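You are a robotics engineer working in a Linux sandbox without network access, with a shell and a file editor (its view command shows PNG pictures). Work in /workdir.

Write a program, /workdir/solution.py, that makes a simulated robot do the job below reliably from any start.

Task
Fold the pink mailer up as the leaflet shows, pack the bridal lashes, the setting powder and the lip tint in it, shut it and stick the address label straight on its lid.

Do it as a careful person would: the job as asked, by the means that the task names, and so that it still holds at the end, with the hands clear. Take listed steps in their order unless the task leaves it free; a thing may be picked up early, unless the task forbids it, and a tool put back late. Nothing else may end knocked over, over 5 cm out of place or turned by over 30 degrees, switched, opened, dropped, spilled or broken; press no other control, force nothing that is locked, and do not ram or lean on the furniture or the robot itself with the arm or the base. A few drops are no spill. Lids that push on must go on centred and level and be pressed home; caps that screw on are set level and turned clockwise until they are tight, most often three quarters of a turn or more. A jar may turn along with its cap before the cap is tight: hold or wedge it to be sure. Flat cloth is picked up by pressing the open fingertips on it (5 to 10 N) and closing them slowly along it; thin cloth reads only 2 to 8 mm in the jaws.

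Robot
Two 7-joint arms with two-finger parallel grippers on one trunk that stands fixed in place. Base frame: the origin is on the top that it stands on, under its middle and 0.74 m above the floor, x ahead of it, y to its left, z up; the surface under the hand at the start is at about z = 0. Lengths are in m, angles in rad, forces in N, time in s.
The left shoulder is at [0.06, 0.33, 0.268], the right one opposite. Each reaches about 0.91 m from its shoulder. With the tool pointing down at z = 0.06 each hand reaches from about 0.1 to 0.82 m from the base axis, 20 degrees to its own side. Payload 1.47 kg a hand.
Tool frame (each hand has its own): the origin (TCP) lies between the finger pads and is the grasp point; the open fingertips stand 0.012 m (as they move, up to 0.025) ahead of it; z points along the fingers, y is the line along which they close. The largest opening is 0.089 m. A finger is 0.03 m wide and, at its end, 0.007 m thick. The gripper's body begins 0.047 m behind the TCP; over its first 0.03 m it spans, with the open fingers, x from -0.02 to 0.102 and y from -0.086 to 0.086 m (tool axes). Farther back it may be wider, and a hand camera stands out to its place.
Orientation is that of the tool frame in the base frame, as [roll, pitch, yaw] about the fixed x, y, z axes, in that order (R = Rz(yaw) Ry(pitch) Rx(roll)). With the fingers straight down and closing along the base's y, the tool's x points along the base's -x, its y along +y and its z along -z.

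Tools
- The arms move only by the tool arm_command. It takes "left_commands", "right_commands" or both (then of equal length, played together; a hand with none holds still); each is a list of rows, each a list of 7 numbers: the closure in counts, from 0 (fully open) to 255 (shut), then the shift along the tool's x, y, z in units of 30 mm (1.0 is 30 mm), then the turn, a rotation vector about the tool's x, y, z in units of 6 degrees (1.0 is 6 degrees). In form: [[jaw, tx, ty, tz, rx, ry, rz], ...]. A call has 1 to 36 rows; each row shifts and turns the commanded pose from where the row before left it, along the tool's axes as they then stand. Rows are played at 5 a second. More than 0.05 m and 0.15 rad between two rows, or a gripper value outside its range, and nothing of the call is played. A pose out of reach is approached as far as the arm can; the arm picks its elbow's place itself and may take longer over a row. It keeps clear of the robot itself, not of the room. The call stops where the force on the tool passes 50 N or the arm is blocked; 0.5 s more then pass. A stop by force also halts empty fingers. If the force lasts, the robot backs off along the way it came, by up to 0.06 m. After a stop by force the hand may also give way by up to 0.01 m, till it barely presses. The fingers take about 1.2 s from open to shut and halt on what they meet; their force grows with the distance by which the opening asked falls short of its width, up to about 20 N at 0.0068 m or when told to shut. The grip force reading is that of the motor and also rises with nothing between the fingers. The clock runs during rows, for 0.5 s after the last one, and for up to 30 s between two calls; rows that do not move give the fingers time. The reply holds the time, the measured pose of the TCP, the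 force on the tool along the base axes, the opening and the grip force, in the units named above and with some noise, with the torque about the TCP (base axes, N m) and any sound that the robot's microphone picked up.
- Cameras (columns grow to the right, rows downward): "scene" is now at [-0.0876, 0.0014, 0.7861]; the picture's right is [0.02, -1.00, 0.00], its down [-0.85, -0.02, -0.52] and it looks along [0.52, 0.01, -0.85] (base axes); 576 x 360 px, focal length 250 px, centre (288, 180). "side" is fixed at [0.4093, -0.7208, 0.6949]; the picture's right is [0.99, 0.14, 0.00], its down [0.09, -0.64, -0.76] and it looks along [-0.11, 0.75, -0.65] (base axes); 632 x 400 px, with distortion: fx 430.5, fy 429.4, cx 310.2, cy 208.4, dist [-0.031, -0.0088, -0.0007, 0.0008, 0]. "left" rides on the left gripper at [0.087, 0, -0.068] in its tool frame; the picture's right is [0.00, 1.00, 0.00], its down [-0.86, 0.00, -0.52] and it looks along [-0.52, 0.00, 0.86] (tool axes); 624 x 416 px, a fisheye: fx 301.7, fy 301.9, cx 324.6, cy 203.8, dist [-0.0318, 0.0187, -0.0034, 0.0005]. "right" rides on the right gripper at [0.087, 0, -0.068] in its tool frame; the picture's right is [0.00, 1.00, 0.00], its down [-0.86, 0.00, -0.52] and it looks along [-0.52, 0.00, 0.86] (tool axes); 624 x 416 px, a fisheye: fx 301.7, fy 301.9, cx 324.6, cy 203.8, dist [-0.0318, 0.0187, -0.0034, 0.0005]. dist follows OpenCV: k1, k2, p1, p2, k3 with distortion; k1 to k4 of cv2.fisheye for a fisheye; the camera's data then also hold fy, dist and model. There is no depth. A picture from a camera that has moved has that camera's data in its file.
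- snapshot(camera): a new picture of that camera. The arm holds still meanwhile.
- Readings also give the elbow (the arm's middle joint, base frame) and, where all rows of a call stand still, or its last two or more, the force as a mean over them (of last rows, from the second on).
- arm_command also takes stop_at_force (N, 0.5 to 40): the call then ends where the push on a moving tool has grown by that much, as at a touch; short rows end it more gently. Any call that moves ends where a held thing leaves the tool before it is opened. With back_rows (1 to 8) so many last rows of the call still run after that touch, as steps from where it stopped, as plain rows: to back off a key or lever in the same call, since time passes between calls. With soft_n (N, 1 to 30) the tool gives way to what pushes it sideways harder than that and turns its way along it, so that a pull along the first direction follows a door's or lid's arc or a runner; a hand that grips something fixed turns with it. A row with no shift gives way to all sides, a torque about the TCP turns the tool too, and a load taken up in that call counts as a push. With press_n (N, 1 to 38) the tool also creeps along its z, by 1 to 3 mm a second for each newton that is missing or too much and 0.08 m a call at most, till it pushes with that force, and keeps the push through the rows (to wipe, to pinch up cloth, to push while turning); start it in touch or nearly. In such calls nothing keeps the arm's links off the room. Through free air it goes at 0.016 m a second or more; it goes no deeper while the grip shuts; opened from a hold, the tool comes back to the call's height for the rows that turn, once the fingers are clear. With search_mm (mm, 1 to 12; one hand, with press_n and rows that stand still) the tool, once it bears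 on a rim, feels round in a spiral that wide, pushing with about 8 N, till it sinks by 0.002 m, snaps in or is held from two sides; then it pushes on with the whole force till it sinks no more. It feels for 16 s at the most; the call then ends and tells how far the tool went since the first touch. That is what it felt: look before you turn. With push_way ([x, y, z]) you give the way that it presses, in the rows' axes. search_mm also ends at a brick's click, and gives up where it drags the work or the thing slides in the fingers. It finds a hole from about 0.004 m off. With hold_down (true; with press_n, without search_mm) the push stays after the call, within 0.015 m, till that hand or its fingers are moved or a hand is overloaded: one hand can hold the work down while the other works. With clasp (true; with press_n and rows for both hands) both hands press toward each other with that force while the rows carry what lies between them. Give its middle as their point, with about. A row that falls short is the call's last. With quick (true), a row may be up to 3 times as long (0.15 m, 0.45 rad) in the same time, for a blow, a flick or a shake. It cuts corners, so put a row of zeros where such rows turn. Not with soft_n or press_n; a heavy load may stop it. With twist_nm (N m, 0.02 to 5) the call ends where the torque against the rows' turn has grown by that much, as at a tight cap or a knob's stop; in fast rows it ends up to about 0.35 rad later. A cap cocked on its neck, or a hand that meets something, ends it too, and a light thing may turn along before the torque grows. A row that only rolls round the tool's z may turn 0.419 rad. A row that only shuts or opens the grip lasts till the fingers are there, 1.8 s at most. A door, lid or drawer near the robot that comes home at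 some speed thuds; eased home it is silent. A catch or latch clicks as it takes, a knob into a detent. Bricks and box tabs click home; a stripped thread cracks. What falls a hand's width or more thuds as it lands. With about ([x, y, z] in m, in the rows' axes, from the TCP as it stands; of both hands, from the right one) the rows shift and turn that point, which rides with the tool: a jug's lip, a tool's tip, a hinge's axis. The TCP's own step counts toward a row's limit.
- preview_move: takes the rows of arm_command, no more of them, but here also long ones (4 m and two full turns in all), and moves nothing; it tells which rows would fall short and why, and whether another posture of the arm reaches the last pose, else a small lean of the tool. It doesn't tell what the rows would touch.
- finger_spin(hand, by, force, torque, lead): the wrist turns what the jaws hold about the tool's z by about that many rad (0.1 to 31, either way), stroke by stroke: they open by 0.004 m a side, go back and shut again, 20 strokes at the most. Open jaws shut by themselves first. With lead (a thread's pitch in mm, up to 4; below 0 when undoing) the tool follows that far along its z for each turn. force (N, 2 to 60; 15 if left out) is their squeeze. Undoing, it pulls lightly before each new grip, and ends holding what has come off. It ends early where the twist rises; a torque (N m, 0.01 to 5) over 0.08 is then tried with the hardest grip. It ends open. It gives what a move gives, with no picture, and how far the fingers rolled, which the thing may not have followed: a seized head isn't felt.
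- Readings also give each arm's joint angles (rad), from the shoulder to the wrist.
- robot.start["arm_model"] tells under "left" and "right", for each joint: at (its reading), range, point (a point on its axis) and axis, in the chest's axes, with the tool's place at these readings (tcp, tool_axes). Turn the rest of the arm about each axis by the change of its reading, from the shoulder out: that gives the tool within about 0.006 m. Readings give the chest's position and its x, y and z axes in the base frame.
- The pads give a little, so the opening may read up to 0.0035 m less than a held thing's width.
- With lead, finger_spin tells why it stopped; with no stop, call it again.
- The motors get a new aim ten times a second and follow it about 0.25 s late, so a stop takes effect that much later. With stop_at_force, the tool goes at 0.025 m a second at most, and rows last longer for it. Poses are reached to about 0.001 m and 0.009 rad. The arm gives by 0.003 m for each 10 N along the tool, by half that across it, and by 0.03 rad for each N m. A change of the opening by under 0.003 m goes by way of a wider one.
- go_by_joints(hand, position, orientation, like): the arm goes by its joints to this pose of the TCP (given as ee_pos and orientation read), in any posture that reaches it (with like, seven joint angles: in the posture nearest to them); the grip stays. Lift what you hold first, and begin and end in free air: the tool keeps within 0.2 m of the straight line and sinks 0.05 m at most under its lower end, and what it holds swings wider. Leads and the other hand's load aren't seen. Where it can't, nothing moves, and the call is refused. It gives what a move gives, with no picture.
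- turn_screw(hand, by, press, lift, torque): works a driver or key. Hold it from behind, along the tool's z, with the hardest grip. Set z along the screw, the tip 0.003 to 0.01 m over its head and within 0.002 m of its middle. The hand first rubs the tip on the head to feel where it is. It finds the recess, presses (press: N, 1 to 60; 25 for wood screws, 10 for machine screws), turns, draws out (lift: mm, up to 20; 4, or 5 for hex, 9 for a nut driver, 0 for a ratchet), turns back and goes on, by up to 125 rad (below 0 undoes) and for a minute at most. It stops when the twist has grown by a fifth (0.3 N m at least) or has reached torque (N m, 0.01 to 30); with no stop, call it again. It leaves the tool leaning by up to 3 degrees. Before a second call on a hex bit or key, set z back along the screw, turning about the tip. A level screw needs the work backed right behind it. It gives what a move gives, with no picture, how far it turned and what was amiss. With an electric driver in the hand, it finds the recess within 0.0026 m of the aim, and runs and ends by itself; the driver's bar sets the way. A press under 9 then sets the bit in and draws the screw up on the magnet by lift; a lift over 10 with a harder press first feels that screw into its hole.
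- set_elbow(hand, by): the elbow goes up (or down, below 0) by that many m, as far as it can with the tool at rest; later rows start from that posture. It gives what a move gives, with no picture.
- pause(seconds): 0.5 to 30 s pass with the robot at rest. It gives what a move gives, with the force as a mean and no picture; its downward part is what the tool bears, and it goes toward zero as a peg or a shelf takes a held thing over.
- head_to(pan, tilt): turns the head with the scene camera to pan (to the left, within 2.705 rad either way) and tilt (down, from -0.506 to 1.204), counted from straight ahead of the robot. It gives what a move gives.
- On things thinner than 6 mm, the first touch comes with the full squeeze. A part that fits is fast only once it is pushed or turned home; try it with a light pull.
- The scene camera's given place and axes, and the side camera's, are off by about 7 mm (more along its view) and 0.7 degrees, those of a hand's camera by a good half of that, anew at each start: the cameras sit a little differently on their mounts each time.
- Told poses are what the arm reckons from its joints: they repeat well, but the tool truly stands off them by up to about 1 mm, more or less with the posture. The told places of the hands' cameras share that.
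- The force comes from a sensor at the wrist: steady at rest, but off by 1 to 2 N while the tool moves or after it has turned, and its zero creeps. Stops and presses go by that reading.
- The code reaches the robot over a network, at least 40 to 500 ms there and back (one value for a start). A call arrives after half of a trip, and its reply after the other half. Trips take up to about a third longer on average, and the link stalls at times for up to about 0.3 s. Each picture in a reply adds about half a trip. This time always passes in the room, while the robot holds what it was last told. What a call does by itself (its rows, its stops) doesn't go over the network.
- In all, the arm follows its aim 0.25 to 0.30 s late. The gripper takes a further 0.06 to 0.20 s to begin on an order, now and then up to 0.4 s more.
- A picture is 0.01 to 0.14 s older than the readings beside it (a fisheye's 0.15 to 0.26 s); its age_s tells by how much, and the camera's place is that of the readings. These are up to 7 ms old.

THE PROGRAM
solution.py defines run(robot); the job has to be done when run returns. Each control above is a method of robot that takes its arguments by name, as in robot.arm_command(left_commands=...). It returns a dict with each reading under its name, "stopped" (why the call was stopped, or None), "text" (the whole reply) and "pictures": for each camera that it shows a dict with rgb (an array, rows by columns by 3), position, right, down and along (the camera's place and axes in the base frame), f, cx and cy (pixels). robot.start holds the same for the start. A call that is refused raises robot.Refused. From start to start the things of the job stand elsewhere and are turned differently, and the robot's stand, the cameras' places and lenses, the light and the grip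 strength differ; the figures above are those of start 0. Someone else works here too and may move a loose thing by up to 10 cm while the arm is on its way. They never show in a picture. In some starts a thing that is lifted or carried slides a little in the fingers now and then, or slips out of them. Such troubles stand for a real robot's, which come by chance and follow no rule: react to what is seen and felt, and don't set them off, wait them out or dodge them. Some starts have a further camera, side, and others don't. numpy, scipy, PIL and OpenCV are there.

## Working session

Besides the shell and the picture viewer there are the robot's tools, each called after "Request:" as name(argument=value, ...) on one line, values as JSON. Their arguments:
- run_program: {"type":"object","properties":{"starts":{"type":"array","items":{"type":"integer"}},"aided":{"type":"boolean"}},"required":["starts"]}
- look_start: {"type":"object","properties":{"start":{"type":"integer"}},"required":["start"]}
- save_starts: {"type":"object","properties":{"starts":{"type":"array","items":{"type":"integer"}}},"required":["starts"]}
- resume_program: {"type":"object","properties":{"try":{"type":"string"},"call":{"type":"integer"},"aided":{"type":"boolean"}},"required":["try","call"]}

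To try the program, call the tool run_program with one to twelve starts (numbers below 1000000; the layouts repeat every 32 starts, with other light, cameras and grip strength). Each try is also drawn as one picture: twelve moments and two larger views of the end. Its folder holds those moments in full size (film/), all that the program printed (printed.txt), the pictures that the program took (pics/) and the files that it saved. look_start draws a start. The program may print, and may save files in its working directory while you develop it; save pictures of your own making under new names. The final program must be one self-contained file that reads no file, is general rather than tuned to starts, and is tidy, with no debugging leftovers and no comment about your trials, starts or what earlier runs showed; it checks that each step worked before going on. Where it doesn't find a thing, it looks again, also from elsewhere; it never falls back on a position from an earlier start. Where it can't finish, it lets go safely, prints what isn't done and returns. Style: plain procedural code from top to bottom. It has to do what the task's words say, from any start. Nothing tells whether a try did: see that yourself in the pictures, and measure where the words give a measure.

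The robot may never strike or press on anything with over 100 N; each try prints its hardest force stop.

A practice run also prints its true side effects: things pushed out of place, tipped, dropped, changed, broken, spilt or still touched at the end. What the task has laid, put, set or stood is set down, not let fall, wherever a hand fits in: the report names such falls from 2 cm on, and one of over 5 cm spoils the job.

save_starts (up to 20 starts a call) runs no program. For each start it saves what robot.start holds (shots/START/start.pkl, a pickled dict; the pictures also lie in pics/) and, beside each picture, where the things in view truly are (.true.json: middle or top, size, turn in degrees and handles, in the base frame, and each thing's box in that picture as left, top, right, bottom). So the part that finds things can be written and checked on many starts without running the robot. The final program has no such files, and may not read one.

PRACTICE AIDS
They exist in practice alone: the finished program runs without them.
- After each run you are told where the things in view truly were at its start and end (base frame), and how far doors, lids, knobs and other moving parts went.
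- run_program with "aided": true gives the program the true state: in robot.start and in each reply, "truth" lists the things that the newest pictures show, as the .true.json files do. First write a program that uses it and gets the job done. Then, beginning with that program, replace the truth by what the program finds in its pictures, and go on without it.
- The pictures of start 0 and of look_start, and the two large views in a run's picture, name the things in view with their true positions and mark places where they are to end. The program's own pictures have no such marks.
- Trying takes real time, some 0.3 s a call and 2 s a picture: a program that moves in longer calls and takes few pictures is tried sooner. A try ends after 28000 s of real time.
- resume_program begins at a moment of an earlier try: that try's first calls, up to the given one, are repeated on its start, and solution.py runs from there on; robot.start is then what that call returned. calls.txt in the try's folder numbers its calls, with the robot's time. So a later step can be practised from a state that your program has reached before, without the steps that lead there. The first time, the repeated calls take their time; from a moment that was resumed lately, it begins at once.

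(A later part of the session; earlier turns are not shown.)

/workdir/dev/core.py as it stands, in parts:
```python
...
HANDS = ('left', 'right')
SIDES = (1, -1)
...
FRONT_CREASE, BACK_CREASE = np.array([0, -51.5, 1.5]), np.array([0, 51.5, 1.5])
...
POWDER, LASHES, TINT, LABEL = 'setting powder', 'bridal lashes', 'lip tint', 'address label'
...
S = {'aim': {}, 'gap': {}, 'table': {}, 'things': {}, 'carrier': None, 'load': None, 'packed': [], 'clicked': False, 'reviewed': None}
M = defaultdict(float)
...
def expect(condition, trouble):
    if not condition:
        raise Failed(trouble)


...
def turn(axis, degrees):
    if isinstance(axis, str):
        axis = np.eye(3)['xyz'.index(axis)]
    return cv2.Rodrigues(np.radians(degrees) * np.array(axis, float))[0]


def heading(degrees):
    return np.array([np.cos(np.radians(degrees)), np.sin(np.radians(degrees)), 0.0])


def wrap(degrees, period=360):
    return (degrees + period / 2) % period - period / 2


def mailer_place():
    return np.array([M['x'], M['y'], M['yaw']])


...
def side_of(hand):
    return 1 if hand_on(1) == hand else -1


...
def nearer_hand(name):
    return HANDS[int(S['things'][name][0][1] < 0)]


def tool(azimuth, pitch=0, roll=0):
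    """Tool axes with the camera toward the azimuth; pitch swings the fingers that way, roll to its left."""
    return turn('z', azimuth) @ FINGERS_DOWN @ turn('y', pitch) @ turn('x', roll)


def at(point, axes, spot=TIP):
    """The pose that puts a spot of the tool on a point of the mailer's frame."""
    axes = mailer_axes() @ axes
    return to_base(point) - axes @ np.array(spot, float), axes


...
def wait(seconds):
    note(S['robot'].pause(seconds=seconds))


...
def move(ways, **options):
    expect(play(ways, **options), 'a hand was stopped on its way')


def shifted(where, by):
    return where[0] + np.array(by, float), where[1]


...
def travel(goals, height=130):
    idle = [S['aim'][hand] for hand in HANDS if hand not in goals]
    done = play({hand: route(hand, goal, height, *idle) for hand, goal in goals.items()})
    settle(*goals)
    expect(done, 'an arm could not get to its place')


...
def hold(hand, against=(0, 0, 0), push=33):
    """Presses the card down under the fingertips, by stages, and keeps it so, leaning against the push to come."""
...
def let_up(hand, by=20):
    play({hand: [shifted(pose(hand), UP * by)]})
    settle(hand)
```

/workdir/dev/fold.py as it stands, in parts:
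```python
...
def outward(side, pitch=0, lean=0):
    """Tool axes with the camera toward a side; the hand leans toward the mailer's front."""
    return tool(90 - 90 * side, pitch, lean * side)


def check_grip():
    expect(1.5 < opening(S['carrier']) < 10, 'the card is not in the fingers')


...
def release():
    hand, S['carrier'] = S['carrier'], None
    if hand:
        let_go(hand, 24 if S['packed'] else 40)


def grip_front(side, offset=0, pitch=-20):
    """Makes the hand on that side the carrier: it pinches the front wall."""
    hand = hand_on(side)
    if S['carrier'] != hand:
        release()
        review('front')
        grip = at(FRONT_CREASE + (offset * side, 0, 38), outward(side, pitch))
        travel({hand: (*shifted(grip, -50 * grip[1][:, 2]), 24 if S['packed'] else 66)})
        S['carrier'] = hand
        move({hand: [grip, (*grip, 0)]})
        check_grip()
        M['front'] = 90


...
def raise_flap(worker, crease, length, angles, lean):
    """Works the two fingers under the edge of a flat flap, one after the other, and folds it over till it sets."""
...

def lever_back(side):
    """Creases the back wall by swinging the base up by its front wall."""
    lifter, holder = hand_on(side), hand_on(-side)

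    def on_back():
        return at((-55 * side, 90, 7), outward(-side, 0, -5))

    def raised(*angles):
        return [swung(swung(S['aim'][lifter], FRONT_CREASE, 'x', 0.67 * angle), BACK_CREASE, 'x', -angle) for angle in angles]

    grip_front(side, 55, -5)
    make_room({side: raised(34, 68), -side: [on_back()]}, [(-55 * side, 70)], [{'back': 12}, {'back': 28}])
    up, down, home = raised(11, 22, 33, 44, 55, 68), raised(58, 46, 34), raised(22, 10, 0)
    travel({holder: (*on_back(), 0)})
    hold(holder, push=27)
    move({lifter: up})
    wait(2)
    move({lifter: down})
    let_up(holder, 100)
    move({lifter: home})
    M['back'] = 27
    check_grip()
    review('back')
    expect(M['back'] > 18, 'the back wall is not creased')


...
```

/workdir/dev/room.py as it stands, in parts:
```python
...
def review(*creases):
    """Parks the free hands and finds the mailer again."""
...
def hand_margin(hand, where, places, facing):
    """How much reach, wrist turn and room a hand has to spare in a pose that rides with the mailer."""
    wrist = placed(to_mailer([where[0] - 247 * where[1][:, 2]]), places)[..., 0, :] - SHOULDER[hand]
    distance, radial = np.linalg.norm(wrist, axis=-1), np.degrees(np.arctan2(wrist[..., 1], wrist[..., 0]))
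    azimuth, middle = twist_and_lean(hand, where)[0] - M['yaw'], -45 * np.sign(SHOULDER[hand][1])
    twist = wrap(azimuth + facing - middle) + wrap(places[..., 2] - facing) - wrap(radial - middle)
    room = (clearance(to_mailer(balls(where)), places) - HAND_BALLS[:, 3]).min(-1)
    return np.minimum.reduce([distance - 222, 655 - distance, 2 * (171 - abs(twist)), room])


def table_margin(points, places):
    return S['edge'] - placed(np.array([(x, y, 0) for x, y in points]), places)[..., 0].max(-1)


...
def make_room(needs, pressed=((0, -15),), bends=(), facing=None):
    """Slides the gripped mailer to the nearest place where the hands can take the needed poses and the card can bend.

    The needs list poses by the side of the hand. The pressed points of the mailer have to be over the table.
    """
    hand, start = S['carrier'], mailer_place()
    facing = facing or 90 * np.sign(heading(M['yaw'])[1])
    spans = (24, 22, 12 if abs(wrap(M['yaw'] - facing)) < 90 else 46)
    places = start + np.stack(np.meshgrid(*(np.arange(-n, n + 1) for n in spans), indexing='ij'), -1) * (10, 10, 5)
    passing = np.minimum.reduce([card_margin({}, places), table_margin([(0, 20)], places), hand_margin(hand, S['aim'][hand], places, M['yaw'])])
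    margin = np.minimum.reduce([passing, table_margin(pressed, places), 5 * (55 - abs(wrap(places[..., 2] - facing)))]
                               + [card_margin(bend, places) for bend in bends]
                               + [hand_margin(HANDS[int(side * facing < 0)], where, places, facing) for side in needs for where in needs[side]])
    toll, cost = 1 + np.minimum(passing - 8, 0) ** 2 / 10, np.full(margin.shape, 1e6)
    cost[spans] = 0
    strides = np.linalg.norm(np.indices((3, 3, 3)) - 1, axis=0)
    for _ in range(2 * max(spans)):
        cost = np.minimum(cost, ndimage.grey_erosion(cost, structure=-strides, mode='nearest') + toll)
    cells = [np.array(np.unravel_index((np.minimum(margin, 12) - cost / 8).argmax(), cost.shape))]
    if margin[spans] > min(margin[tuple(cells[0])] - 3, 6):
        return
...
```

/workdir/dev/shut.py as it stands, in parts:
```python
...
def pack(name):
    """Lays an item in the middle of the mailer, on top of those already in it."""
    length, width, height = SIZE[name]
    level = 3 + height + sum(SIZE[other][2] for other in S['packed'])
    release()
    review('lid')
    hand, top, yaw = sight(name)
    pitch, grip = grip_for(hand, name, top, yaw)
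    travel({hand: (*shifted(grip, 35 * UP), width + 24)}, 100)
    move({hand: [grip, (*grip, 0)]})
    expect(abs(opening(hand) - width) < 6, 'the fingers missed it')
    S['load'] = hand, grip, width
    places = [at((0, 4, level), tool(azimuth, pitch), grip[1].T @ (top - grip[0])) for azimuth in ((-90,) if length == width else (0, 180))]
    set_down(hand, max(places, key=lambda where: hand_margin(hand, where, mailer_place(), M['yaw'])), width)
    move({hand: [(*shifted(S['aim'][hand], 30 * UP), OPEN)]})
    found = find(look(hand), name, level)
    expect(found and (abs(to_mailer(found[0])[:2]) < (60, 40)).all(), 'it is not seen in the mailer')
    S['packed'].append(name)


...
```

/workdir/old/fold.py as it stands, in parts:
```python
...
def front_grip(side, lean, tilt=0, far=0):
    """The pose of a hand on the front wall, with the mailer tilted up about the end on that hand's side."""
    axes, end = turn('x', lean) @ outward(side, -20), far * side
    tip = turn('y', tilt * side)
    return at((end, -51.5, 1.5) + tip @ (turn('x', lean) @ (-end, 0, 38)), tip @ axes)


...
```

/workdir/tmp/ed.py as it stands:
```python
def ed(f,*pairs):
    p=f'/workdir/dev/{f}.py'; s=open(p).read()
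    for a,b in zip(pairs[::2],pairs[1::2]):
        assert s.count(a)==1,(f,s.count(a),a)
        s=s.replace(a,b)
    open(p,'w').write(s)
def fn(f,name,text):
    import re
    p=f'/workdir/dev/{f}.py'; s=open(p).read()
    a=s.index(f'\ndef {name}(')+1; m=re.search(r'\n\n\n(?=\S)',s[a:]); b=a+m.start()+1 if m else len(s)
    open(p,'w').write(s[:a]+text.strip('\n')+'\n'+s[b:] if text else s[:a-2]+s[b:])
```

```bash
cd /workdir && python3 - <<'E'
exec(open('tmp/ed.py').read())
ed('room',"+ wrap(places[..., 2] - facing) - wrap(radial - middle)","+ places[..., 2] - facing - wrap(radial - middle)","171 - abs","166 - abs",
"""    facing = facing or 90 * np.sign(heading(M['yaw'])[1])
""","""    facing = facing or squared(M['yaw'])
""","places, M['yaw'])])","places, squared(M['yaw']))])",
"""    margin = np.minimum.reduce([passing, table_margin(pressed, places), 5 * (55 - abs(wrap(places[..., 2] - facing)))]""",
"""    askew = wrap(places[..., 2] - facing)
    margin = np.minimum.reduce([passing, table_margin(pressed, places), 5 * (55 - abs(askew))]""",
"hand_margin(HANDS[int(side * facing < 0)], where, places, facing) for side in needs for where in needs[side]","hand_margin(hand_on(side, facing), where, places, places[..., 2] - askew)\n                                  for side in needs for where in needs[side]")
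ed('shut',"mailer_place(), M['yaw'])","mailer_place(), squared(M['yaw']))")
fn('core','hand_on','''
def squared(yaw):
    """The nearest yaw at which the mailer lies square across the robot's front."""
    return yaw - wrap(yaw - 90, 180)


def hand_on(side, yaw=None):
    """The hand on the mailer's right (+1) or left (-1)."""
    return 'left' if side * heading(yaw or M['yaw'])[1] > 0 else 'right'
''')
ed('fold','''def lever_back(side):''','''def raise_tuck(side):
    """Stands the tuck flap up as a handle."""
    review()
    travel({hand_on(-side): (*at((-60 * side, 140, 6), tool(-90, -12)), 0)})
    hold(hand_on(-side), (0, -3, 0))
    raise_flap(hand_on(side), np.array([28 * side, 220.1, 1.5]), 61.9, (105, 118), 12)
    M['tuck'] = 68
    review('tuck')
    expect(M['tuck'] > 50, 'the tuck flap does not stand')


def lift_lid(side):
    """Creases the back wall by lifting the lid by its tuck flap, and draws the mailer out to where its front wall is free."""
    lifter, holder = hand_on(side), hand_on(-side)

    def on_front():
        return at((-55 * side, -60, 6), tool(-90))

    def raised(angle):
        attitude = turn('x', -14)
        return at(BACK_CREASE + turn('x', angle) @ (20 * side, 168.6, 0) + attitude @ (0, 0, 30), attitude @ outward(side, -15))

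    review('tuck')
    travel({lifter: (*shifted(raised(0), -45 * raised(0)[1][:, 2]), 50)})
    S['carrier'] = lifter
    move({lifter: [raised(0), (*raised(0), 0)]})
    check_grip()
    M['tuck'] = 76
    make_room({side: [raised(50), raised(100)], -side: [on_front()]}, bends=[{'back': 100, 'tuck': -24}])
    travel({holder: (*on_front(), 0)})
    hold(holder, (0, -2, 0), 30)
    move({lifter: [raised(angle) for angle in range(10, 101, 10)]})
    wait(6)
    move({lifter: [raised(angle) for angle in (90, 80, 70, 58)]})
    let_up(holder)
    M.update(back=58, tuck=18)
    check_grip()
    review('back', 'lid', 'tuck')
    expect(M['back'] > 45, 'the back wall is not creased')
    make_room({-side: [at((-55 * side, 22, 6), tool(-90))],
               side: [at((45 * side, y, z), tool(-90, pitch)) for y, z, pitch in ((-142, 0, 0), (-105, 48, -10), (-70, 48, -22))]})
    release()


def lever_back(side):''')
fn('main','plan','''
def turn_round(side):
    grip_front(side)
    make_room({hand: [at((0, 4, 20), axes) for axes in (tool(-90), outward(hand))] for hand in SIDES}, facing=90)


def plan():
    """The steps of the job. Which wall is creased first depends on whether the lid lies toward the robot or away from it."""
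    first, near = side_of(nearer_hand(TINT)), side_of(HANDS[int(M['y'] < 0)])
    sides = [('lock one side', make_side, first), ('lock the other side', make_side, -first)]
    if hand_on(1) == 'left':
        folding = [('raise the front wall', raise_front, 1), ('crease the back wall', lever_back, -1),
                   ('raise the back wall', push_back, -1), *sides]
    else:
        folding = [('lift the tuck flap', raise_tuck, near), ('crease the back wall', lift_lid, near),
                   ('raise the front wall', raise_front, -near), ('raise the back wall', push_back, near), *sides,
                   ('turn the mailer round', turn_round, first)]
    return [*folding, *[(f'pack the {name}', pack, name) for name in (POWDER, LASHES, TINT)],
            ('fold one wing', fold_wing, -1), ('fold the other wing', fold_wing, 1), ('bend the tuck flap', bend_tuck, 1),
            ('shut the lid', close_lid, -1), ('stick the label on', stick_label)]
''')
E
python3 dev/dry.py 7; python3 dev/mk.py
```

```text
7 edge inf t613 lift_l[-33>(115,156,-112)13 c7] lift_l[-126>(255,96,-72)14 c36] push_b[-33>(225,116,-132)0 c47] fold_e[-96] right_[-96] roll_s[-127] fold_e[-145>(335,166,-87)11 c30] roll_s[12] turn_r[-615>(335,246,-217)12 c55] fold_w[-6>(335,246,-227)17 c4] fold_w[-330>(325,286,-267)12 c18] bend_t[-34>(355,286,-277)17 c6] close_[-140>(245,66,-272)-26 c48] 
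     l.raise_54:j4=178 l.push_b182:j4=196 l.let_go16:j4=213,jump=64 l.push_b186:j3=172,j4=294 l.push_b187:j4=282 r.push_b189:post:0 l.push_b190:j4=271 r.push_b192:post:0 r.park11:post:0 l.push_b195:j4=295 l.park11:j3=174,j4=310 l.right_236:j7=187 l.right_237:j7=187 l.right_238:j7=184 l.roll_s264:j7=184 l.roll_s274:j7=171 r.roll_s267:j7=173 l.set_do43:j4=181 r.close_144:j7=179 r.close_145:j7=173 r.take_l175:j4=185 r.stick_200:j4=185
    cpu 35
```

View /workdir/tmp/o.png

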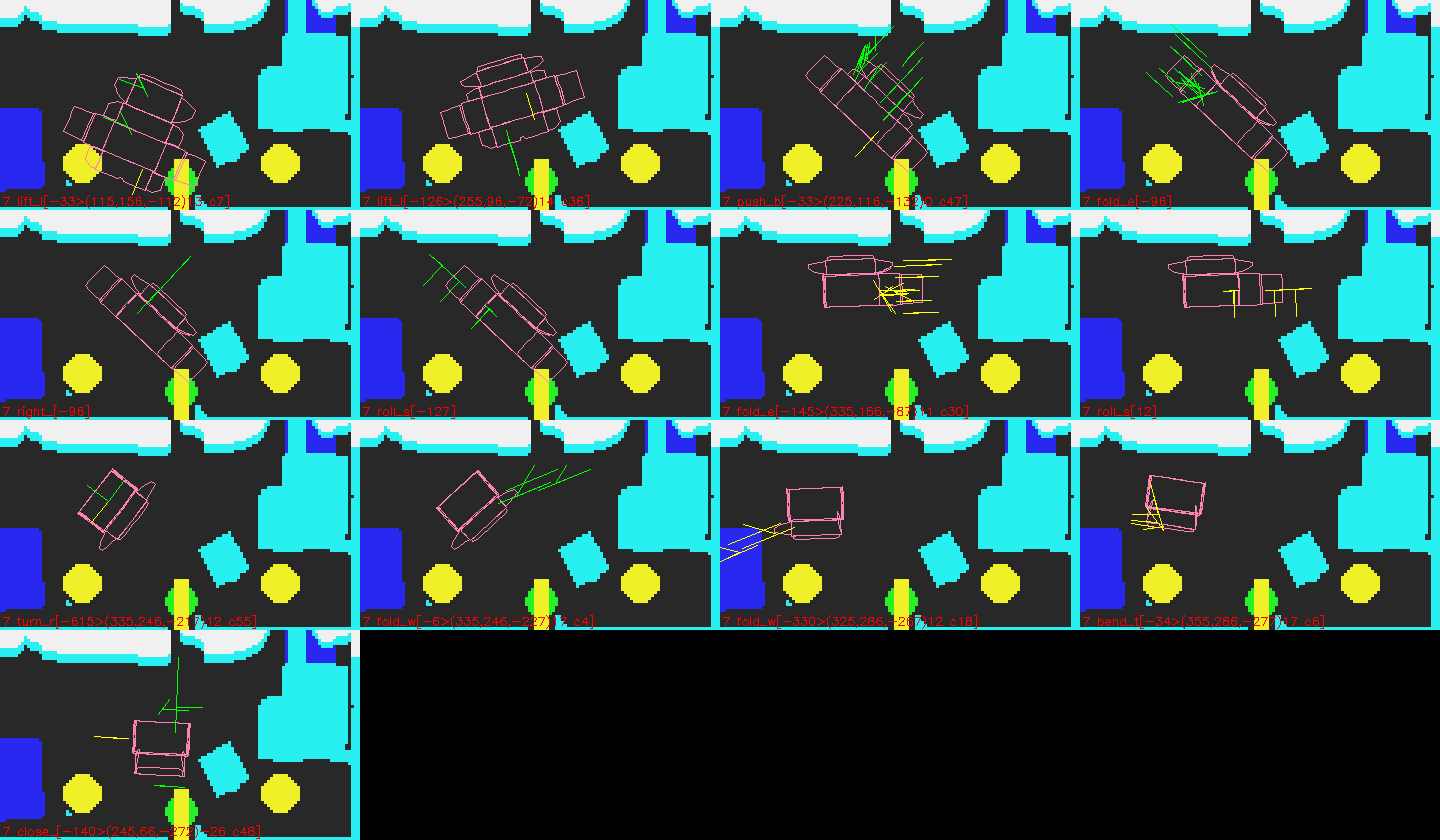

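```bash
cd /workdir && python3 - <<'E'
exec(open('tmp/ed.py').read())
ed('fold','''def grip_front(side, offset=0, pitch=-20):''','''def front_grip(side, offset=0, pitch=-20):
    return at(FRONT_CREASE + (offset * side, 0, 38), outward(side, pitch))


def grip_front(side, *manner):''',"grip = at(FRONT_CREASE + (offset * side, 0, 38), outward(side, pitch))","grip = front_grip(side, *manner)")
ed('room',"""    facing = facing or squared(M['yaw'])
""","""    facing = facing or squared(M['yaw'])
    needs = {side: needs.get(side, []) + [front_grip(side)] * (M['front'] > 45) for side in SIDES}
""")
ed('room',"[front_grip(side)] * (M['front'] > 45)","([front_grip(side)] if M['front'] > 45 else [])")
E
cat > tmp/x.py <<'E'
_p2 = plan
def plan():
    global STOP
    if M['yaw'] < 0: STOP = 'raise the back'
    return _p2()
E
python3 dev/mk.py extra=tmp/x.py; python3 dev/dry.py 0
```

```text
0 edge 485 t478 lever_[-5>(356,69,98)12 c11] push_b[-13>(406,79,103)17 c10] fold_e[-12>(406,79,118)12 c6] right_[27] roll_s[27] fold_e[-115>(456,29,88)13 c15] roll_s[14] fold_w[-31>(456,29,98)14 c4] fold_w[-73>(456,29,78)14 c8] bend_t[14] close_[-108>(406,29,108)14 c14] 
    
    cpu 29
```

Request:
run_program(starts=[0,1,2,3,7,9,16], aided=true)

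```text
start 0: the program ran to its end; ended at 479 s after 268 calls; force stops 1, the hardest at 50 N; side effects: none; picture: runs/081_start0/film.png
truly, at the start (base frame, m): pink mailer middle [0.304, 0.05, 0.002], turned 94.0 degrees; bridal lashes middle [0.377, -0.289, 0.013], turned 89.0 degrees; pink mailer inside top [0.3, 0.05, 0.003], turned 94.0 degrees; setting powder middle [0.221, -0.285, 0.013], turned 89.0 degrees; lip tint middle [0.299, -0.287, 0.014], turned 89.0 degrees; address label middle [0.313, 0.386, 0.076], turned 79.0 degrees; pink mailer right front ear middle [0.381, 0.168, 0.002], turned to -0.0 degrees (shut 90.0, open 0.0); pink mailer front wall middle [0.39, 0.056, 0.002], turned to 0.0 degrees (shut 90.0, open 0.0); pink mailer right outer wall middle [0.296, 0.178, 0.002], turned to -0.0 degrees (shut 90.0, open 0.0); order tray middle [0.297, -0.287, 0.006], turned 89.0 degrees; pink mailer right wall top middle [0.294, 0.215, 0.002], turned to -0.0 degrees (shut 90.0, open 0.0); pink mailer left inner wall middle [0.317, -0.152, 0.002], turned to -0.0 degrees (shut 90.0, open 0.0); pink mailer right inner wall middle [0.291, 0.252, 0.002], turned to -0.0 degrees (shut 90.0, open 0.0); pink mailer left front ear middle [0.396, -0.057, 0.002], turned to -0.0 degrees (shut 90.0, open 0.0); pink mailer left wall top middle [0.315, -0.116, 0.002], turned to -0.0 degrees (shut 90.0, open 0.0); pink mailer right back ear middle [0.213, 0.157, 0.002], turned to 0.0 degrees (shut 90.0, open 0.0)
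truly, at the end (base frame, m): pink mailer middle [0.452, 0.052, 0.002], turned 84.0 degrees; bridal lashes middle [0.377, -0.289, 0.013], turned 89.0 degrees; pink mailer inside top [0.448, 0.052, 0.003], turned 84.0 degrees; setting powder middle [0.443, 0.051, 0.012], turned 85.0 degrees; lip tint middle [0.299, -0.287, 0.014], turned 89.0 degrees; address label middle [0.313, 0.386, 0.076], turned 79.0 degrees; pink mailer right lid wing middle [0.376, 0.168, 0.11], turned to -1.1 degrees (shut 90.0, open 0.0); pink mailer left lid wing middle [0.354, -0.046, 0.111], turned to 0.3 degrees (shut 90.0, open 0.0); pink mailer left wall top middle [0.443, -0.038, 0.071], turned to 88.5 degrees (shut 90.0, open 0.0); pink mailer right wall top middle [0.461, 0.142, 0.071], turned to 89.2 degrees (shut 90.0, open 0.0); pink mailer tuck flap middle [0.319, 0.066, 0.178], turned to 0.7 degrees (shut 90.0, open 0.0); pink mailer right back ear middle [0.429, 0.145, 0.037], turned to 89.4 degrees (shut 90.0, open 0.0); pink mailer left outer wall middle [0.442, -0.041, 0.036], turned to 89.6 degrees (shut 90.0, open 0.0); pink mailer left back ear middle [0.41, -0.034, 0.037], turned to 89.7 degrees (shut 90.0, open 0.0); pink mailer right outer wall middle [0.462, 0.145, 0.036], turned to 89.6 degrees (shut 90.0, open 0.0); pink mailer right inner wall middle [0.461, 0.138, 0.037], turned to 90.2 degrees (shut 90.0, open 0.0)
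truly, parts that move: pink mailer right front ear turns from 90 (shut) to 0 (open) degrees: -0 at the start, -3.6 to 162.6 on the way, 89.4 at the end; pink mailer front wall turns from 90 (shut) to 0 (open) degrees: 0 at the start, 0 to 136.5 on the way, 89.6 at the end; pink mailer right outer wall turns from 90 (shut) to 0 (open) degrees: -0 at the start, -0 to 90.3 on the way, 89.6 at the end; pink mailer right wall top turns from 90 (shut) to 0 (open) degrees: -0 at the start, -0 to 89.2 on the way, 89.2 at the end; pink mailer left inner wall turns from 90 (shut) to 0 (open) degrees: -0 at the start, -0 to 105 on the way, 90.9 at the end; pink mailer right inner wall turns from 90 (shut) to 0 (open) degrees: -0 at the start, -0 to 105.2 on the way, 90.2 at the end; pink mailer left front ear turns from 90 (shut) to 0 (open) degrees: -0 at the start, -3.6 to 158.4 on the way, 89.4 at the end; pink mailer left wall top turns from 90 (shut) to 0 (open) degrees: -0 at the start, -0 to 89 on the way, 88.5 at the end
Trying to raise the front wall: a hand was stopped on its way.
Trying to pack the setting powder: it is not seen in the mailer.
Trying to pack the setting powder: the setting powder was not found.
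Trying to pack the setting powder: the setting powder was not found.
Not done: pack the setting powder, pack the bridal lashes, pack the lip tint, fold one wing, fold the other wing, bend the tuck flap, shut the lid, stick the label on.

start 1: the program ran to its end; ended at 192 s after 103 calls; force stops 0; side effects: none; picture: runs/081_start1/film.png
truly, at the start (base frame, m): pink mailer middle [0.281, -0.053, 0.002], turned 103.0 degrees; bridal lashes middle [0.375, -0.383, 0.013], turned 89.0 degrees; pink mailer inside top [0.277, -0.053, 0.003], turned 103.0 degrees; setting powder middle [0.219, -0.381, 0.013], turned 89.0 degrees; lip tint middle [0.297, -0.382, 0.014], turned 89.0 degrees; address label middle [0.398, 0.292, 0.076], turned 61.0 degrees; folded pyjama top middle [0.075, -0.622, 0.031], turned 90.0 degrees; folded pyjama top middle [0.078, -0.616, 0.01], turned 89.0 degrees; pink mailer front wall middle [0.365, -0.034, 0.002], turned to 0.0 degrees (shut 90.0, open 0.0); pink mailer right front ear middle [0.339, 0.076, 0.002], turned to -0.0 degrees (shut 90.0, open 0.0); pink mailer left front ear middle [0.388, -0.144, 0.002], turned to -0.0 degrees (shut 90.0, open 0.0); pink mailer right outer wall middle [0.253, 0.072, 0.002], turned to -0.0 degrees (shut 90.0, open 0.0); pink mailer left outer wall middle [0.309, -0.178, 0.002], turned to -0.0 degrees (shut 90.0, open 0.0); pink mailer right wall top middle [0.245, 0.109, 0.002], turned to -0.0 degrees (shut 90.0, open 0.0); pink mailer left wall top middle [0.317, -0.214, 0.002], turned to -0.0 degrees (shut 90.0, open 0.0); pink mailer right inner wall middle [0.237, 0.145, 0.002], turned to -0.0 degrees (shut 90.0, open 0.0)
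truly, at the end (base frame, m): pink mailer middle [0.425, -0.023, 0.023], turned 60.0 degrees; bridal lashes middle [0.375, -0.383, 0.013], turned 89.0 degrees; pink mailer inside top [0.422, -0.021, 0.023], turned 60.0 degrees; setting powder middle [0.219, -0.381, 0.013], turned 89.0 degrees; lip tint middle [0.297, -0.382, 0.014], turned 89.0 degrees; address label middle [0.398, 0.292, 0.076], turned 61.0 degrees; pink mailer left front ear middle [0.406, -0.142, 0.077], turned to -1.0 degrees (shut 90.0, open 0.0); label feeder middle [0.345, 0.322, 0.038], turned 61.0 degrees; pink mailer left inner wall middle [0.323, -0.198, 0.024], turned to -0.2 degrees (shut 90.0, open 0.0); pink mailer left wall top middle [0.342, -0.166, 0.023], turned to -0.1 degrees (shut 90.0, open 0.0); pink mailer right lid wing middle [0.337, 0.153, 0.002], turned to 0.5 degrees (shut 90.0, open 0.0); pink mailer right front ear middle [0.52, 0.052, 0.077], turned to -1.0 degrees (shut 90.0, open 0.0); pink mailer right inner wall middle [0.528, 0.152, 0.024], turned to -0.0 degrees (shut 90.0, open 0.0); pink mailer right back ear middle [0.413, 0.115, 0.002], turned to 0.3 degrees (shut 90.0, open 0.0); pink mailer right wall top middle [0.509, 0.12, 0.024], turned to -0.1 degrees (shut 90.0, open 0.0); pink mailer left outer wall middle [0.361, -0.133, 0.023], turned to 0.3 degrees (shut 90.0, open 0.0)
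truly, parts that move: pink mailer front wall turns from 90 (shut) to 0 (open) degrees: 0 at the start, 0 to 137.4 on the way, 71.8 at the end; pink mailer right front ear turns from 90 (shut) to 0 (open) degrees: -0 at the start, -5 to -0 on the way, -1 at the end; pink mailer left front ear turns from 90 (shut) to 0 (open) degrees: -0 at the start, -5 to -0 on the way, -1 at the end; pink mailer right outer wall turns from 90 (shut) to 0 (open) degrees: -0 at the start, -0 to 2.5 on the way, 0.3 at the end; pink mailer left outer wall turns from 90 (shut) to 0 (open) degrees: -0 at the start, -0 to 0.9 on the way, 0.3 at the end; pink mailer right wall top turns from 90 (shut) to 0 (open) degrees: -0 at the start, -0.1 to -0 on the way, -0.1 at the end; pink mailer left wall top turns from 90 (shut) to 0 (open) degrees: -0 at the start, -0.1 to -0 on the way, -0.1 at the end; pink mailer right inner wall turns from 90 (shut) to 0 (open) degrees: -0 at the start, -0 to -0 on the way, -0 at the end
Trying to raise the back wall: the mailer does not look as it should.
Trying to raise the back wall: the mailer does not look as it should.
Trying to raise the back wall: the mailer does not look as it should.
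Not done: raise the back wall, lock one side, lock the other side, pack the setting powder, pack the bridal lashes, pack the lip tint, fold one wing, fold the other wing, bend the tuck flap, shut the lid, stick the label on.

start 2: the program ran to its end; ended at 474 s after 242 calls; force stops 0; side effects: none; picture: runs/081_start2/film.png
truly, at the start (base frame, m): pink mailer middle [0.22, -0.011, 0.002], turned 83.0 degrees; bridal lashes middle [0.332, -0.477, 0.013], turned 1.0 degrees; pink mailer inside top [0.216, -0.011, 0.003], turned 83.0 degrees; setting powder middle [0.329, -0.321, 0.013], turned 1.0 degrees; lip tint middle [0.33, -0.399, 0.014], turned 1.0 degrees; address label middle [0.285, 0.375, 0.076], turned 126.0 degrees; order tray middle [0.33, -0.397, 0.006], turned 1.0 degrees; pink mailer front wall middle [0.305, -0.021, 0.002], turned to 0.0 degrees (shut 90.0, open 0.0); pink mailer right front ear middle [0.317, 0.091, 0.002], turned to -0.0 degrees (shut 90.0, open 0.0); pink mailer left front ear middle [0.291, -0.133, 0.002], turned to -0.0 degrees (shut 90.0, open 0.0); pink mailer right outer wall middle [0.235, 0.116, 0.002], turned to -0.0 degrees (shut 90.0, open 0.0); pink mailer left outer wall middle [0.205, -0.138, 0.002], turned to -0.0 degrees (shut 90.0, open 0.0); pink mailer right wall top middle [0.24, 0.153, 0.002], turned to -0.0 degrees (shut 90.0, open 0.0); pink mailer left inner wall middle [0.196, -0.213, 0.002], turned to -0.0 degrees (shut 90.0, open 0.0); pink mailer left wall top middle [0.201, -0.176, 0.002], turned to -0.0 degrees (shut 90.0, open 0.0); pink mailer right inner wall middle [0.244, 0.19, 0.002], turned to -0.0 degrees (shut 90.0, open 0.0)
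truly, at the end (base frame, m): pink mailer middle [0.37, 0.026, 0.002], turned 67.0 degrees; bridal lashes middle [0.332, -0.477, 0.013], turned 1.0 degrees; pink mailer inside top [0.367, 0.027, 0.003], turned 67.0 degrees; setting powder middle [0.366, 0.027, 0.012], turned 68.0 degrees; lip tint middle [0.331, -0.399, 0.014], turned 1.0 degrees; address label middle [0.285, 0.375, 0.076], turned 126.0 degrees; pink mailer right lid wing middle [0.332, 0.159, 0.111], turned to -1.1 degrees (shut 90.0, open 0.0); pink mailer tuck flap middle [0.249, 0.077, 0.179], turned to 0.8 degrees (shut 90.0, open 0.0); pink mailer left wall top middle [0.335, -0.057, 0.071], turned to 88.7 degrees (shut 90.0, open 0.0); pink mailer right wall top middle [0.406, 0.109, 0.071], turned to 88.2 degrees (shut 90.0, open 0.0); pink mailer left lid wing middle [0.25, -0.04, 0.112], turned to 5.8 degrees (shut 90.0, open 0.0); label feeder middle [0.236, 0.339, 0.038], turned 126.0 degrees; pink mailer right back ear middle [0.376, 0.121, 0.037], turned to 89.4 degrees (shut 90.0, open 0.0); pink mailer left front ear middle [0.362, -0.069, 0.035], turned to 89.4 degrees (shut 90.0, open 0.0); pink mailer lid middle [0.29, 0.06, 0.112], turned to -26.8 degrees (shut 90.0, open 0.0); pink mailer left outer wall middle [0.334, -0.06, 0.036], turned to 89.6 degrees (shut 90.0, open 0.0)
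truly, parts that move: pink mailer front wall turns from 90 (shut) to 0 (open) degrees: 0 at the start, 0 to 137.6 on the way, 89.6 at the end; pink mailer right front ear turns from 90 (shut) to 0 (open) degrees: -0 at the start, -5.3 to 166.2 on the way, 89.4 at the end; pink mailer left front ear turns from 90 (shut) to 0 (open) degrees: -0 at the start, -5.3 to 158.5 on the way, 89.4 at the end; pink mailer right outer wall turns from 90 (shut) to 0 (open) degrees: -0 at the start, -0 to 90.1 on the way, 89.6 at the end; pink mailer left outer wall turns from 90 (shut) to 0 (open) degrees: -0 at the start, -0 to 90.4 on the way, 89.6 at the end; pink mailer right wall top turns from 90 (shut) to 0 (open) degrees: -0 at the start, -0 to 88.2 on the way, 88.2 at the end; pink mailer left inner wall turns from 90 (shut) to 0 (open) degrees: -0 at the start, -0 to 106.4 on the way, 90.7 at the end; pink mailer left wall top turns from 90 (shut) to 0 (open) degrees: -0 at the start, -0 to 89 on the way, 88.7 at the end
Trying to pack the setting powder: the fingers missed it.
Trying to pack the setting powder: it is not seen in the mailer.
Trying to pack the setting powder: the setting powder was not found.
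Not done: pack the setting powder, pack the bridal lashes, pack the lip tint, fold one wing, fold the other wing, bend the tuck flap, shut the lid, stick the label on.

start 3: the program ran to its end; ended at 78 s after 56 calls; force stops 3, the hardest at 50 N; side effects: none; picture: runs/081_start3/film.png
truly, at the start (base frame, m): pink mailer middle [0.274, 0.045, 0.002], turned 69.0 degrees; bridal lashes middle [0.374, -0.289, 0.013], turned 90.0 degrees; pink mailer inside top [0.27, 0.047, 0.003], turned 69.0 degrees; setting powder middle [0.218, -0.288, 0.013], turned 90.0 degrees; lip tint middle [0.296, -0.288, 0.014], turned 90.0 degrees; address label middle [0.303, 0.414, 0.076], turned 90.0 degrees; pink mailer right front ear middle [0.393, 0.12, 0.002], turned to -0.0 degrees (shut 90.0, open 0.0); pink mailer front wall middle [0.354, 0.015, 0.002], turned to 0.0 degrees (shut 90.0, open 0.0); pink mailer right outer wall middle [0.32, 0.165, 0.002], turned to -0.0 degrees (shut 90.0, open 0.0); pink mailer right wall top middle [0.333, 0.2, 0.002], turned to -0.0 degrees (shut 90.0, open 0.0); pink mailer right inner wall middle [0.347, 0.235, 0.002], turned to -0.0 degrees (shut 90.0, open 0.0); pink mailer left front ear middle [0.312, -0.09, 0.002], turned to -0.0 degrees (shut 90.0, open 0.0); pink mailer right back ear middle [0.235, 0.181, 0.002], turned to 0.0 degrees (shut 90.0, open 0.0); pink mailer back wall middle [0.193, 0.076, 0.002], turned to -0.0 degrees (shut 90.0, open 0.0); order tray middle [0.294, -0.288, 0.006], turned 90.0 degrees; pink mailer left outer wall middle [0.228, -0.074, 0.002], turned to -0.0 degrees (shut 90.0, open 0.0)
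truly, at the end (base frame, m): pink mailer middle [0.275, 0.036, 0.002], turned 68.0 degrees; bridal lashes middle [0.374, -0.289, 0.013], turned 90.0 degrees; pink mailer inside top [0.271, 0.038, 0.003], turned 68.0 degrees; setting powder middle [0.218, -0.288, 0.013], turned 90.0 degrees; lip tint middle [0.296, -0.288, 0.014], turned 90.0 degrees; address label middle [0.303, 0.414, 0.076], turned 90.0 degrees; label feeder middle [0.242, 0.414, 0.038], turned 90.0 degrees; order tray middle [0.294, -0.288, 0.006], turned 90.0 degrees; pink mailer left inner wall middle [0.201, -0.152, 0.002], turned to -0.0 degrees (shut 90.0, open 0.0); pink mailer right inner wall middle [0.35, 0.225, 0.002], turned to -0.0 degrees (shut 90.0, open 0.0); pink mailer left wall top middle [0.214, -0.118, 0.002], turned to -0.0 degrees (shut 90.0, open 0.0); pink mailer left front ear middle [0.312, -0.099, 0.002], turned to -0.0 degrees (shut 90.0, open 0.0); pink mailer right wall top middle [0.336, 0.191, 0.002], turned to 0.0 degrees (shut 90.0, open 0.0); pink mailer right back ear middle [0.238, 0.172, 0.002], turned to 0.1 degrees (shut 90.0, open 0.0); pink mailer left outer wall middle [0.228, -0.083, 0.002], turned to 0.0 degrees (shut 90.0, open 0.0); pink mailer right outer wall middle [0.322, 0.156, 0.002], turned to 0.0 degrees (shut 90.0, open 0.0)
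truly, parts that move: pink mailer right front ear turns from 90 (shut) to 0 (open) degrees: -0 at the start, -0 to -0 on the way, 0 at the end; pink mailer front wall turns from 90 (shut) to 0 (open) degrees: 0 at the start, 0 to 0 on the way, 0 at the end; pink mailer right outer wall turns from 90 (shut) to 0 (open) degrees: -0 at the start, -0 to 0.1 on the way, 0 at the end; pink mailer right wall top turns from 90 (shut) to 0 (open) degrees: -0 at the start, -0 to -0 on the way, 0 at the end; pink mailer right inner wall turns from 90 (shut) to 0 (open) degrees: -0 at the start, -0 to -0 on the way, -0 at the end; pink mailer left front ear turns from 90 (shut) to 0 (open) degrees: -0 at the start, -0 to -0 on the way, -0 at the end; pink mailer right back ear turns from 90 (shut) to 0 (open) degrees: 0 at the start, 0 to 0.1 on the way, 0.1 at the end; pink mailer back wall turns from 90 (shut) to 0 (open) degrees: -0 at the start, -0 to -0 on the way, 0 at the end
Trying to raise the front wall: an arm could not get to its place.
Trying to raise the front wall: a hand was stopped on its way.
Trying to raise the front wall: a hand was stopped on its way.
Not done: raise the front wall, crease the back wall, raise the back wall, lock one side, lock the other side, pack the setting powder, pack the bridal lashes, pack the lip tint, fold one wing, fold the other wing, bend the tuck flap, shut the lid, stick the label on.

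start 7: the program ran to its end; ended at 170 s after 93 calls; force stops 0; side effects: gift left front ear is still touched; picture: runs/081_start7/film.png
truly, at the start (base frame, m): pink mailer middle [0.085, 0.156, 0.002], turned -98.0 degrees; bridal lashes middle [0.034, 0.536, 0.013], turned -88.0 degrees; pink mailer inside top [0.089, 0.155, 0.003], turned -98.0 degrees; setting powder middle [0.19, 0.54, 0.013], turned -88.0 degrees; lip tint middle [0.112, 0.538, 0.014], turned -88.0 degrees; address label middle [0.095, -0.164, 0.076], turned -63.0 degrees; leaflet middle [0.587, 0.241, 0.133], turned -93.0 degrees; pink mailer tuck flap middle [0.333, 0.12, 0.002], turned to -0.0 degrees (shut 90.0, open 0.0); shorts middle [0.608, -0.181, 0.028], its own corners (two of the hem, then the upper outer ends) [[0.533, -0.189, 0.001], [0.623, -0.088, 0.002], [0.573, -0.131, 0.023], [0.707, -0.142, 0.001]], the middle of its top edge [0.669, -0.127, 0.017], 20% lying open; order tray middle [0.114, 0.538, 0.006], turned -88.0 degrees; folded pyjama top middle [0.325, 0.772, 0.031], turned -90.0 degrees; pink mailer right lid wing middle [0.237, 0.025, 0.002], turned to 0.0 degrees (shut 90.0, open 0.0); pink mailer lid middle [0.253, 0.132, 0.002], turned to -0.0 degrees (shut 90.0, open 0.0); folded pyjama top middle [0.322, 0.766, 0.01], turned -91.0 degrees; pink mailer left lid wing middle [0.268, 0.238, 0.002], turned to 0.0 degrees (shut 90.0, open 0.0); pink mailer right back ear middle [0.152, 0.032, 0.002], turned to 0.0 degrees (shut 90.0, open 0.0)
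truly, at the end (base frame, m): pink mailer middle [0.116, 0.173, 0.014], turned -73.0 degrees; bridal lashes middle [0.034, 0.536, 0.013], turned -88.0 degrees; pink mailer inside top [0.12, 0.175, 0.014], turned -73.0 degrees; setting powder middle [0.19, 0.54, 0.013], turned -88.0 degrees; lip tint middle [0.112, 0.538, 0.014], turned -88.0 degrees; address label middle [0.095, -0.164, 0.076], turned -63.0 degrees; pink mailer left lid wing middle [0.241, 0.323, 0.039], turned to 0.1 degrees (shut 90.0, open 0.0); label feeder middle [0.149, -0.136, 0.038], turned -63.0 degrees; pink mailer right inner wall middle [0.174, -0.021, 0.013], turned to -0.5 degrees (shut 90.0, open 0.0); pink mailer right wall top middle [0.164, 0.014, 0.014], turned to -0.6 degrees (shut 90.0, open 0.0); pink mailer tuck flap middle [0.347, 0.242, 0.06], turned to -4.9 degrees (shut 90.0, open 0.0); pink mailer right lid wing middle [0.303, 0.117, 0.039], turned to 0.8 degrees (shut 90.0, open 0.0); pink mailer right back ear middle [0.226, 0.089, 0.013], turned to 1.3 degrees (shut 90.0, open 0.0); pink mailer right outer wall middle [0.153, 0.051, 0.014], turned to 0.0 degrees (shut 90.0, open 0.0); pink mailer left back ear middle [0.162, 0.305, 0.013], turned to 0.1 degrees (shut 90.0, open 0.0); pink mailer lid middle [0.273, 0.22, 0.039], turned to -2.2 degrees (shut 90.0, open 0.0)
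truly, parts that move: pink mailer tuck flap turns from 90 (shut) to 0 (open) degrees: -0 at the start, -25.8 to 110.4 on the way, -4.9 at the end; pink mailer right lid wing turns from 90 (shut) to 0 (open) degrees: 0 at the start, 0 to 0.8 on the way, 0.8 at the end; pink mailer lid turns from 90 (shut) to 0 (open) degrees: -0 at the start, -3 to 9.1 on the way, -2.2 at the end; pink mailer left lid wing turns from 90 (shut) to 0 (open) degrees: 0 at the start, 0 to 0.1 on the way, 0.1 at the end; pink mailer right back ear turns from 90 (shut) to 0 (open) degrees: 0 at the start, 0 to 1.6 on the way, 1.3 at the end; pink mailer left back ear turns from 90 (shut) to 0 (open) degrees: 0 at the start, 0 to 0.1 on the way, 0.1 at the end; pink mailer left inner wall turns from 90 (shut) to 0 (open) degrees: -0 at the start, -0.1 to -0 on the way, -0.1 at the end; pink mailer left wall top turns from 90 (shut) to 0 (open) degrees: -0 at the start, -0.3 to -0 on the way, -0.3 at the end
Trying to crease the back wall: the card is not in the fingers.
Trying to crease the back wall: the card is not in the fingers.
Trying to crease the back wall: the card is not in the fingers.
Not done: crease the back wall, raise the front wall, raise the back wall, lock one side, lock the other side, turn the mailer round, pack the setting powder, pack the bridal lashes, pack the lip tint, fold one wing, fold the other wing, bend the tuck flap, shut the lid, stick the label on.

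start 9: the program ran to its end; ended at 269 s after 128 calls; force stops 0; side effects: none; picture: runs/081_start9/film.png
truly, at the start (base frame, m): pink mailer middle [0.108, -0.166, 0.002], turned -79.0 degrees; bridal lashes middle [0.029, 0.188, 0.013], turned -90.0 degrees; pink mailer inside top [0.112, -0.165, 0.003], turned -79.0 degrees; setting powder middle [0.185, 0.188, 0.013], turned -90.0 degrees; lip tint middle [0.107, 0.188, 0.014], turned -90.0 degrees; address label middle [0.022, -0.465, 0.076], turned -110.0 degrees; leaflet middle [0.572, -0.113, 0.133], turned -100.0 degrees; pink mailer tuck flap middle [0.355, -0.118, 0.002], turned to -0.0 degrees (shut 90.0, open 0.0); pink mailer lid middle [0.276, -0.134, 0.002], turned to -0.0 degrees (shut 90.0, open 0.0); pink mailer left lid wing middle [0.255, -0.028, 0.002], turned to 0.0 degrees (shut 90.0, open 0.0); pink mailer right lid wing middle [0.296, -0.239, 0.002], turned to 0.0 degrees (shut 90.0, open 0.0); shorts middle [0.608, -0.531, 0.028], its own corners (two of the hem, then the upper outer ends) [[0.533, -0.538, 0.001], [0.624, -0.438, 0.002], [0.573, -0.481, 0.023], [0.708, -0.492, 0.001]], the middle of its top edge [0.669, -0.477, 0.017], 20% lying open; folded shorts middle [0.34, -0.748, 0.024], turned 0.0 degrees; pyjama top middle [0.629, 0.206, 0.035], its own corners (two of the hem, then the upper outer ends) [[0.653, 0.147, 0.001], [0.606, 0.197, 0.001], [0.639, 0.312, 0.001], [0.668, 0.231, 0.001]], the middle of its top edge [0.65, 0.222, 0.077], 17% lying open; folded shorts middle [0.34, -0.755, 0.008], turned 0.0 degrees; pink mailer back wall middle [0.193, -0.15, 0.002], turned to -0.0 degrees (shut 90.0, open 0.0)
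truly, at the end (base frame, m): pink mailer middle [0.235, -0.091, 0.002], turned -104.0 degrees; bridal lashes middle [0.035, 0.199, 0.013], turned -81.0 degrees; pink mailer inside top [0.239, -0.091, 0.003], turned -104.0 degrees; setting powder middle [0.189, 0.223, 0.013], turned -81.0 degrees; lip tint middle [0.112, 0.211, 0.014], turned -81.0 degrees; address label middle [0.022, -0.465, 0.076], turned -110.0 degrees; pink mailer right lid wing middle [0.336, -0.226, 0.089], turned to 0.1 degrees (shut 90.0, open 0.0); pink mailer left inner wall middle [0.284, 0.106, 0.002], turned to -0.0 degrees (shut 90.0, open 0.0); pink mailer right back ear middle [0.28, -0.218, 0.026], turned to 0.1 degrees (shut 90.0, open 0.0); pink mailer left front ear middle [0.207, 0.033, 0.034], turned to -1.0 degrees (shut 90.0, open 0.0); pink mailer left lid wing middle [0.388, -0.018, 0.09], turned to 0.7 degrees (shut 90.0, open 0.0); pink mailer tuck flap middle [0.412, -0.134, 0.152], turned to 6.0 degrees (shut 90.0, open 0.0); pink mailer left wall top middle [0.275, 0.07, 0.002], turned to -0.0 degrees (shut 90.0, open 0.0); pink mailer right inner wall middle [0.187, -0.287, 0.002], turned to -0.0 degrees (shut 90.0, open 0.0); pink mailer right wall top middle [0.196, -0.252, 0.002], turned to -0.0 degrees (shut 90.0, open 0.0); pink mailer left outer wall middle [0.266, 0.034, 0.002], turned to 0.0 degrees (shut 90.0, open 0.0)
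truly, parts that move: pink mailer tuck flap turns from 90 (shut) to 0 (open) degrees: -0 at the start, -26.4 to 112 on the way, 6 at the end; pink mailer lid turns from 90 (shut) to 0 (open) degrees: -0 at the start, -0 to 9.1 on the way, 0.7 at the end; pink mailer left lid wing turns from 90 (shut) to 0 (open) degrees: 0 at the start, 0 to 0.8 on the way, 0.7 at the end; pink mailer right lid wing turns from 90 (shut) to 0 (open) degrees: 0 at the start, 0 to 0.1 on the way, 0.1 at the end; pink mailer back wall turns from 90 (shut) to 0 (open) degrees: -0 at the start, -0.1 to 95.6 on the way, 47.7 at the end; pink mailer right back ear turns from 90 (shut) to 0 (open) degrees: 0 at the start, 0 to 0.1 on the way, 0.1 at the end; pink mailer right inner wall turns from 90 (shut) to 0 (open) degrees: -0 at the start, -0 to -0 on the way, -0 at the end; pink mailer right wall top turns from 90 (shut) to 0 (open) degrees: -0 at the start, -0 to -0 on the way, -0 at the end
Trying to raise the front wall: the front wall does not stand.

start 16: the program ran to its end; ended at 226 s after 98 calls; force stops 0; side effects: none; picture: runs/081_start16/film.png
truly, at the start (base frame, m): pink mailer middle [0.13, 0.165, 0.002], turned -60.0 degrees; bridal lashes middle [0.025, 0.49, 0.013], turned -90.0 degrees; pink mailer inside top [0.133, 0.167, 0.003], turned -60.0 degrees; setting powder middle [0.181, 0.49, 0.013], turned -90.0 degrees; lip tint middle [0.103, 0.49, 0.014], turned -90.0 degrees; address label middle [0.091, -0.215, 0.076], turned -69.0 degrees; shorts middle [0.608, -0.231, 0.028], its own corners (two of the hem, then the upper outer ends) [[0.533, -0.239, 0.001], [0.623, -0.138, 0.002], [0.573, -0.181, 0.023], [0.707, -0.192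, 0.001]], the middle of its top edge [0.669, -0.177, 0.017], 20% lying open; folded shorts middle [0.34, -0.448, 0.024], turned 0.0 degrees; folded shorts middle [0.34, -0.455, 0.008], turned 0.0 degrees; folded pyjama top middle [0.325, 0.722, 0.031], turned -90.0 degrees; folded pyjama top middle [0.322, 0.716, 0.01], turned -91.0 degrees; order tray middle [0.105, 0.49, 0.006], turned -90.0 degrees
truly, at the end (base frame, m): pink mailer middle [0.148, 0.119, 0.002], turned -79.0 degrees; bridal lashes middle [0.025, 0.49, 0.013], turned -90.0 degrees; pink mailer inside top [0.152, 0.12, 0.003], turned -79.0 degrees; setting powder middle [0.181, 0.49, 0.013], turned -90.0 degrees; lip tint middle [0.103, 0.49, 0.014], turned -90.0 degrees; address label middle [0.091, -0.215, 0.076], turned -69.0 degrees; pink mailer left lid wing middle [0.258, 0.25, 0.087], turned to 0.1 degrees (shut 90.0, open 0.0); pink mailer tuck flap middle [0.331, 0.155, 0.148], turned to 6.1 degrees (shut 90.0, open 0.0); label feeder middle [0.148, -0.192, 0.038], turned -69.0 degrees; pink mailer right lid wing middle [0.299, 0.04, 0.087], turned to 0.7 degrees (shut 90.0, open 0.0); pink mailer left back ear middle [0.199, 0.244, 0.025], turned to 0.1 degrees (shut 90.0, open 0.0); pink mailer right inner wall middle [0.187, -0.08, 0.002], turned to 0.4 degrees (shut 90.0, open 0.0); pink mailer lid middle [0.279, 0.145, 0.087], turned to 0.4 degrees (shut 90.0, open 0.0); pink mailer right wall top middle [0.18, -0.044, 0.002], turned to 0.3 degrees (shut 90.0, open 0.0); pink mailer right back ear middle [0.242, 0.023, 0.026], turned to 1.3 degrees (shut 90.0, open 0.0); pink mailer left inner wall middle [0.108, 0.318, 0.002], turned to -0.2 degrees (shut 90.0, open 0.0)
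truly, parts that move: pink mailer tuck flap turns from 90 (shut) to 0 (open) degrees: -0 at the start, -26 to 114.3 on the way, 6.1 at the end; pink mailer left lid wing turns from 90 (shut) to 0 (open) degrees: 0 at the start, 0 to 0.1 on the way, 0.1 at the end; pink mailer lid turns from 90 (shut) to 0 (open) degrees: -0 at the start, -0 to 8.4 on the way, 0.4 at the end; pink mailer left back ear turns from 90 (shut) to 0 (open) degrees: 0 at the start, 0 to 0.1 on the way, 0.1 at the end; pink mailer back wall turns from 90 (shut) to 0 (open) degrees: -0 at the start, -0.1 to 95.5 on the way, 45.9 at the end; pink mailer right lid wing turns from 90 (shut) to 0 (open) degrees: 0 at the start, 0 to 0.8 on the way, 0.7 at the end; pink mailer left inner wall turns from 90 (shut) to 0 (open) degrees: -0 at the start, -0.2 to -0 on the way, -0.2 at the end; pink mailer right inner wall turns from 90 (shut) to 0 (open) degrees: -0 at the start, -0 to 0.8 on the way, 0.4 at the end
Trying to crease the back wall: a hand was stopped on its way.
Trying to crease the back wall: the card is not in the fingers.
Trying to crease the back wall: the card is not in the fingers.
Not done: crease the back wall, raise the front wall, raise the back wall, lock one side, lock the other side, turn the mailer round, pack the setting powder, pack the bridal lashes, pack the lip tint, fold one wing, fold the other wing, bend the tuck flap, shut the lid, stick the label on.
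```

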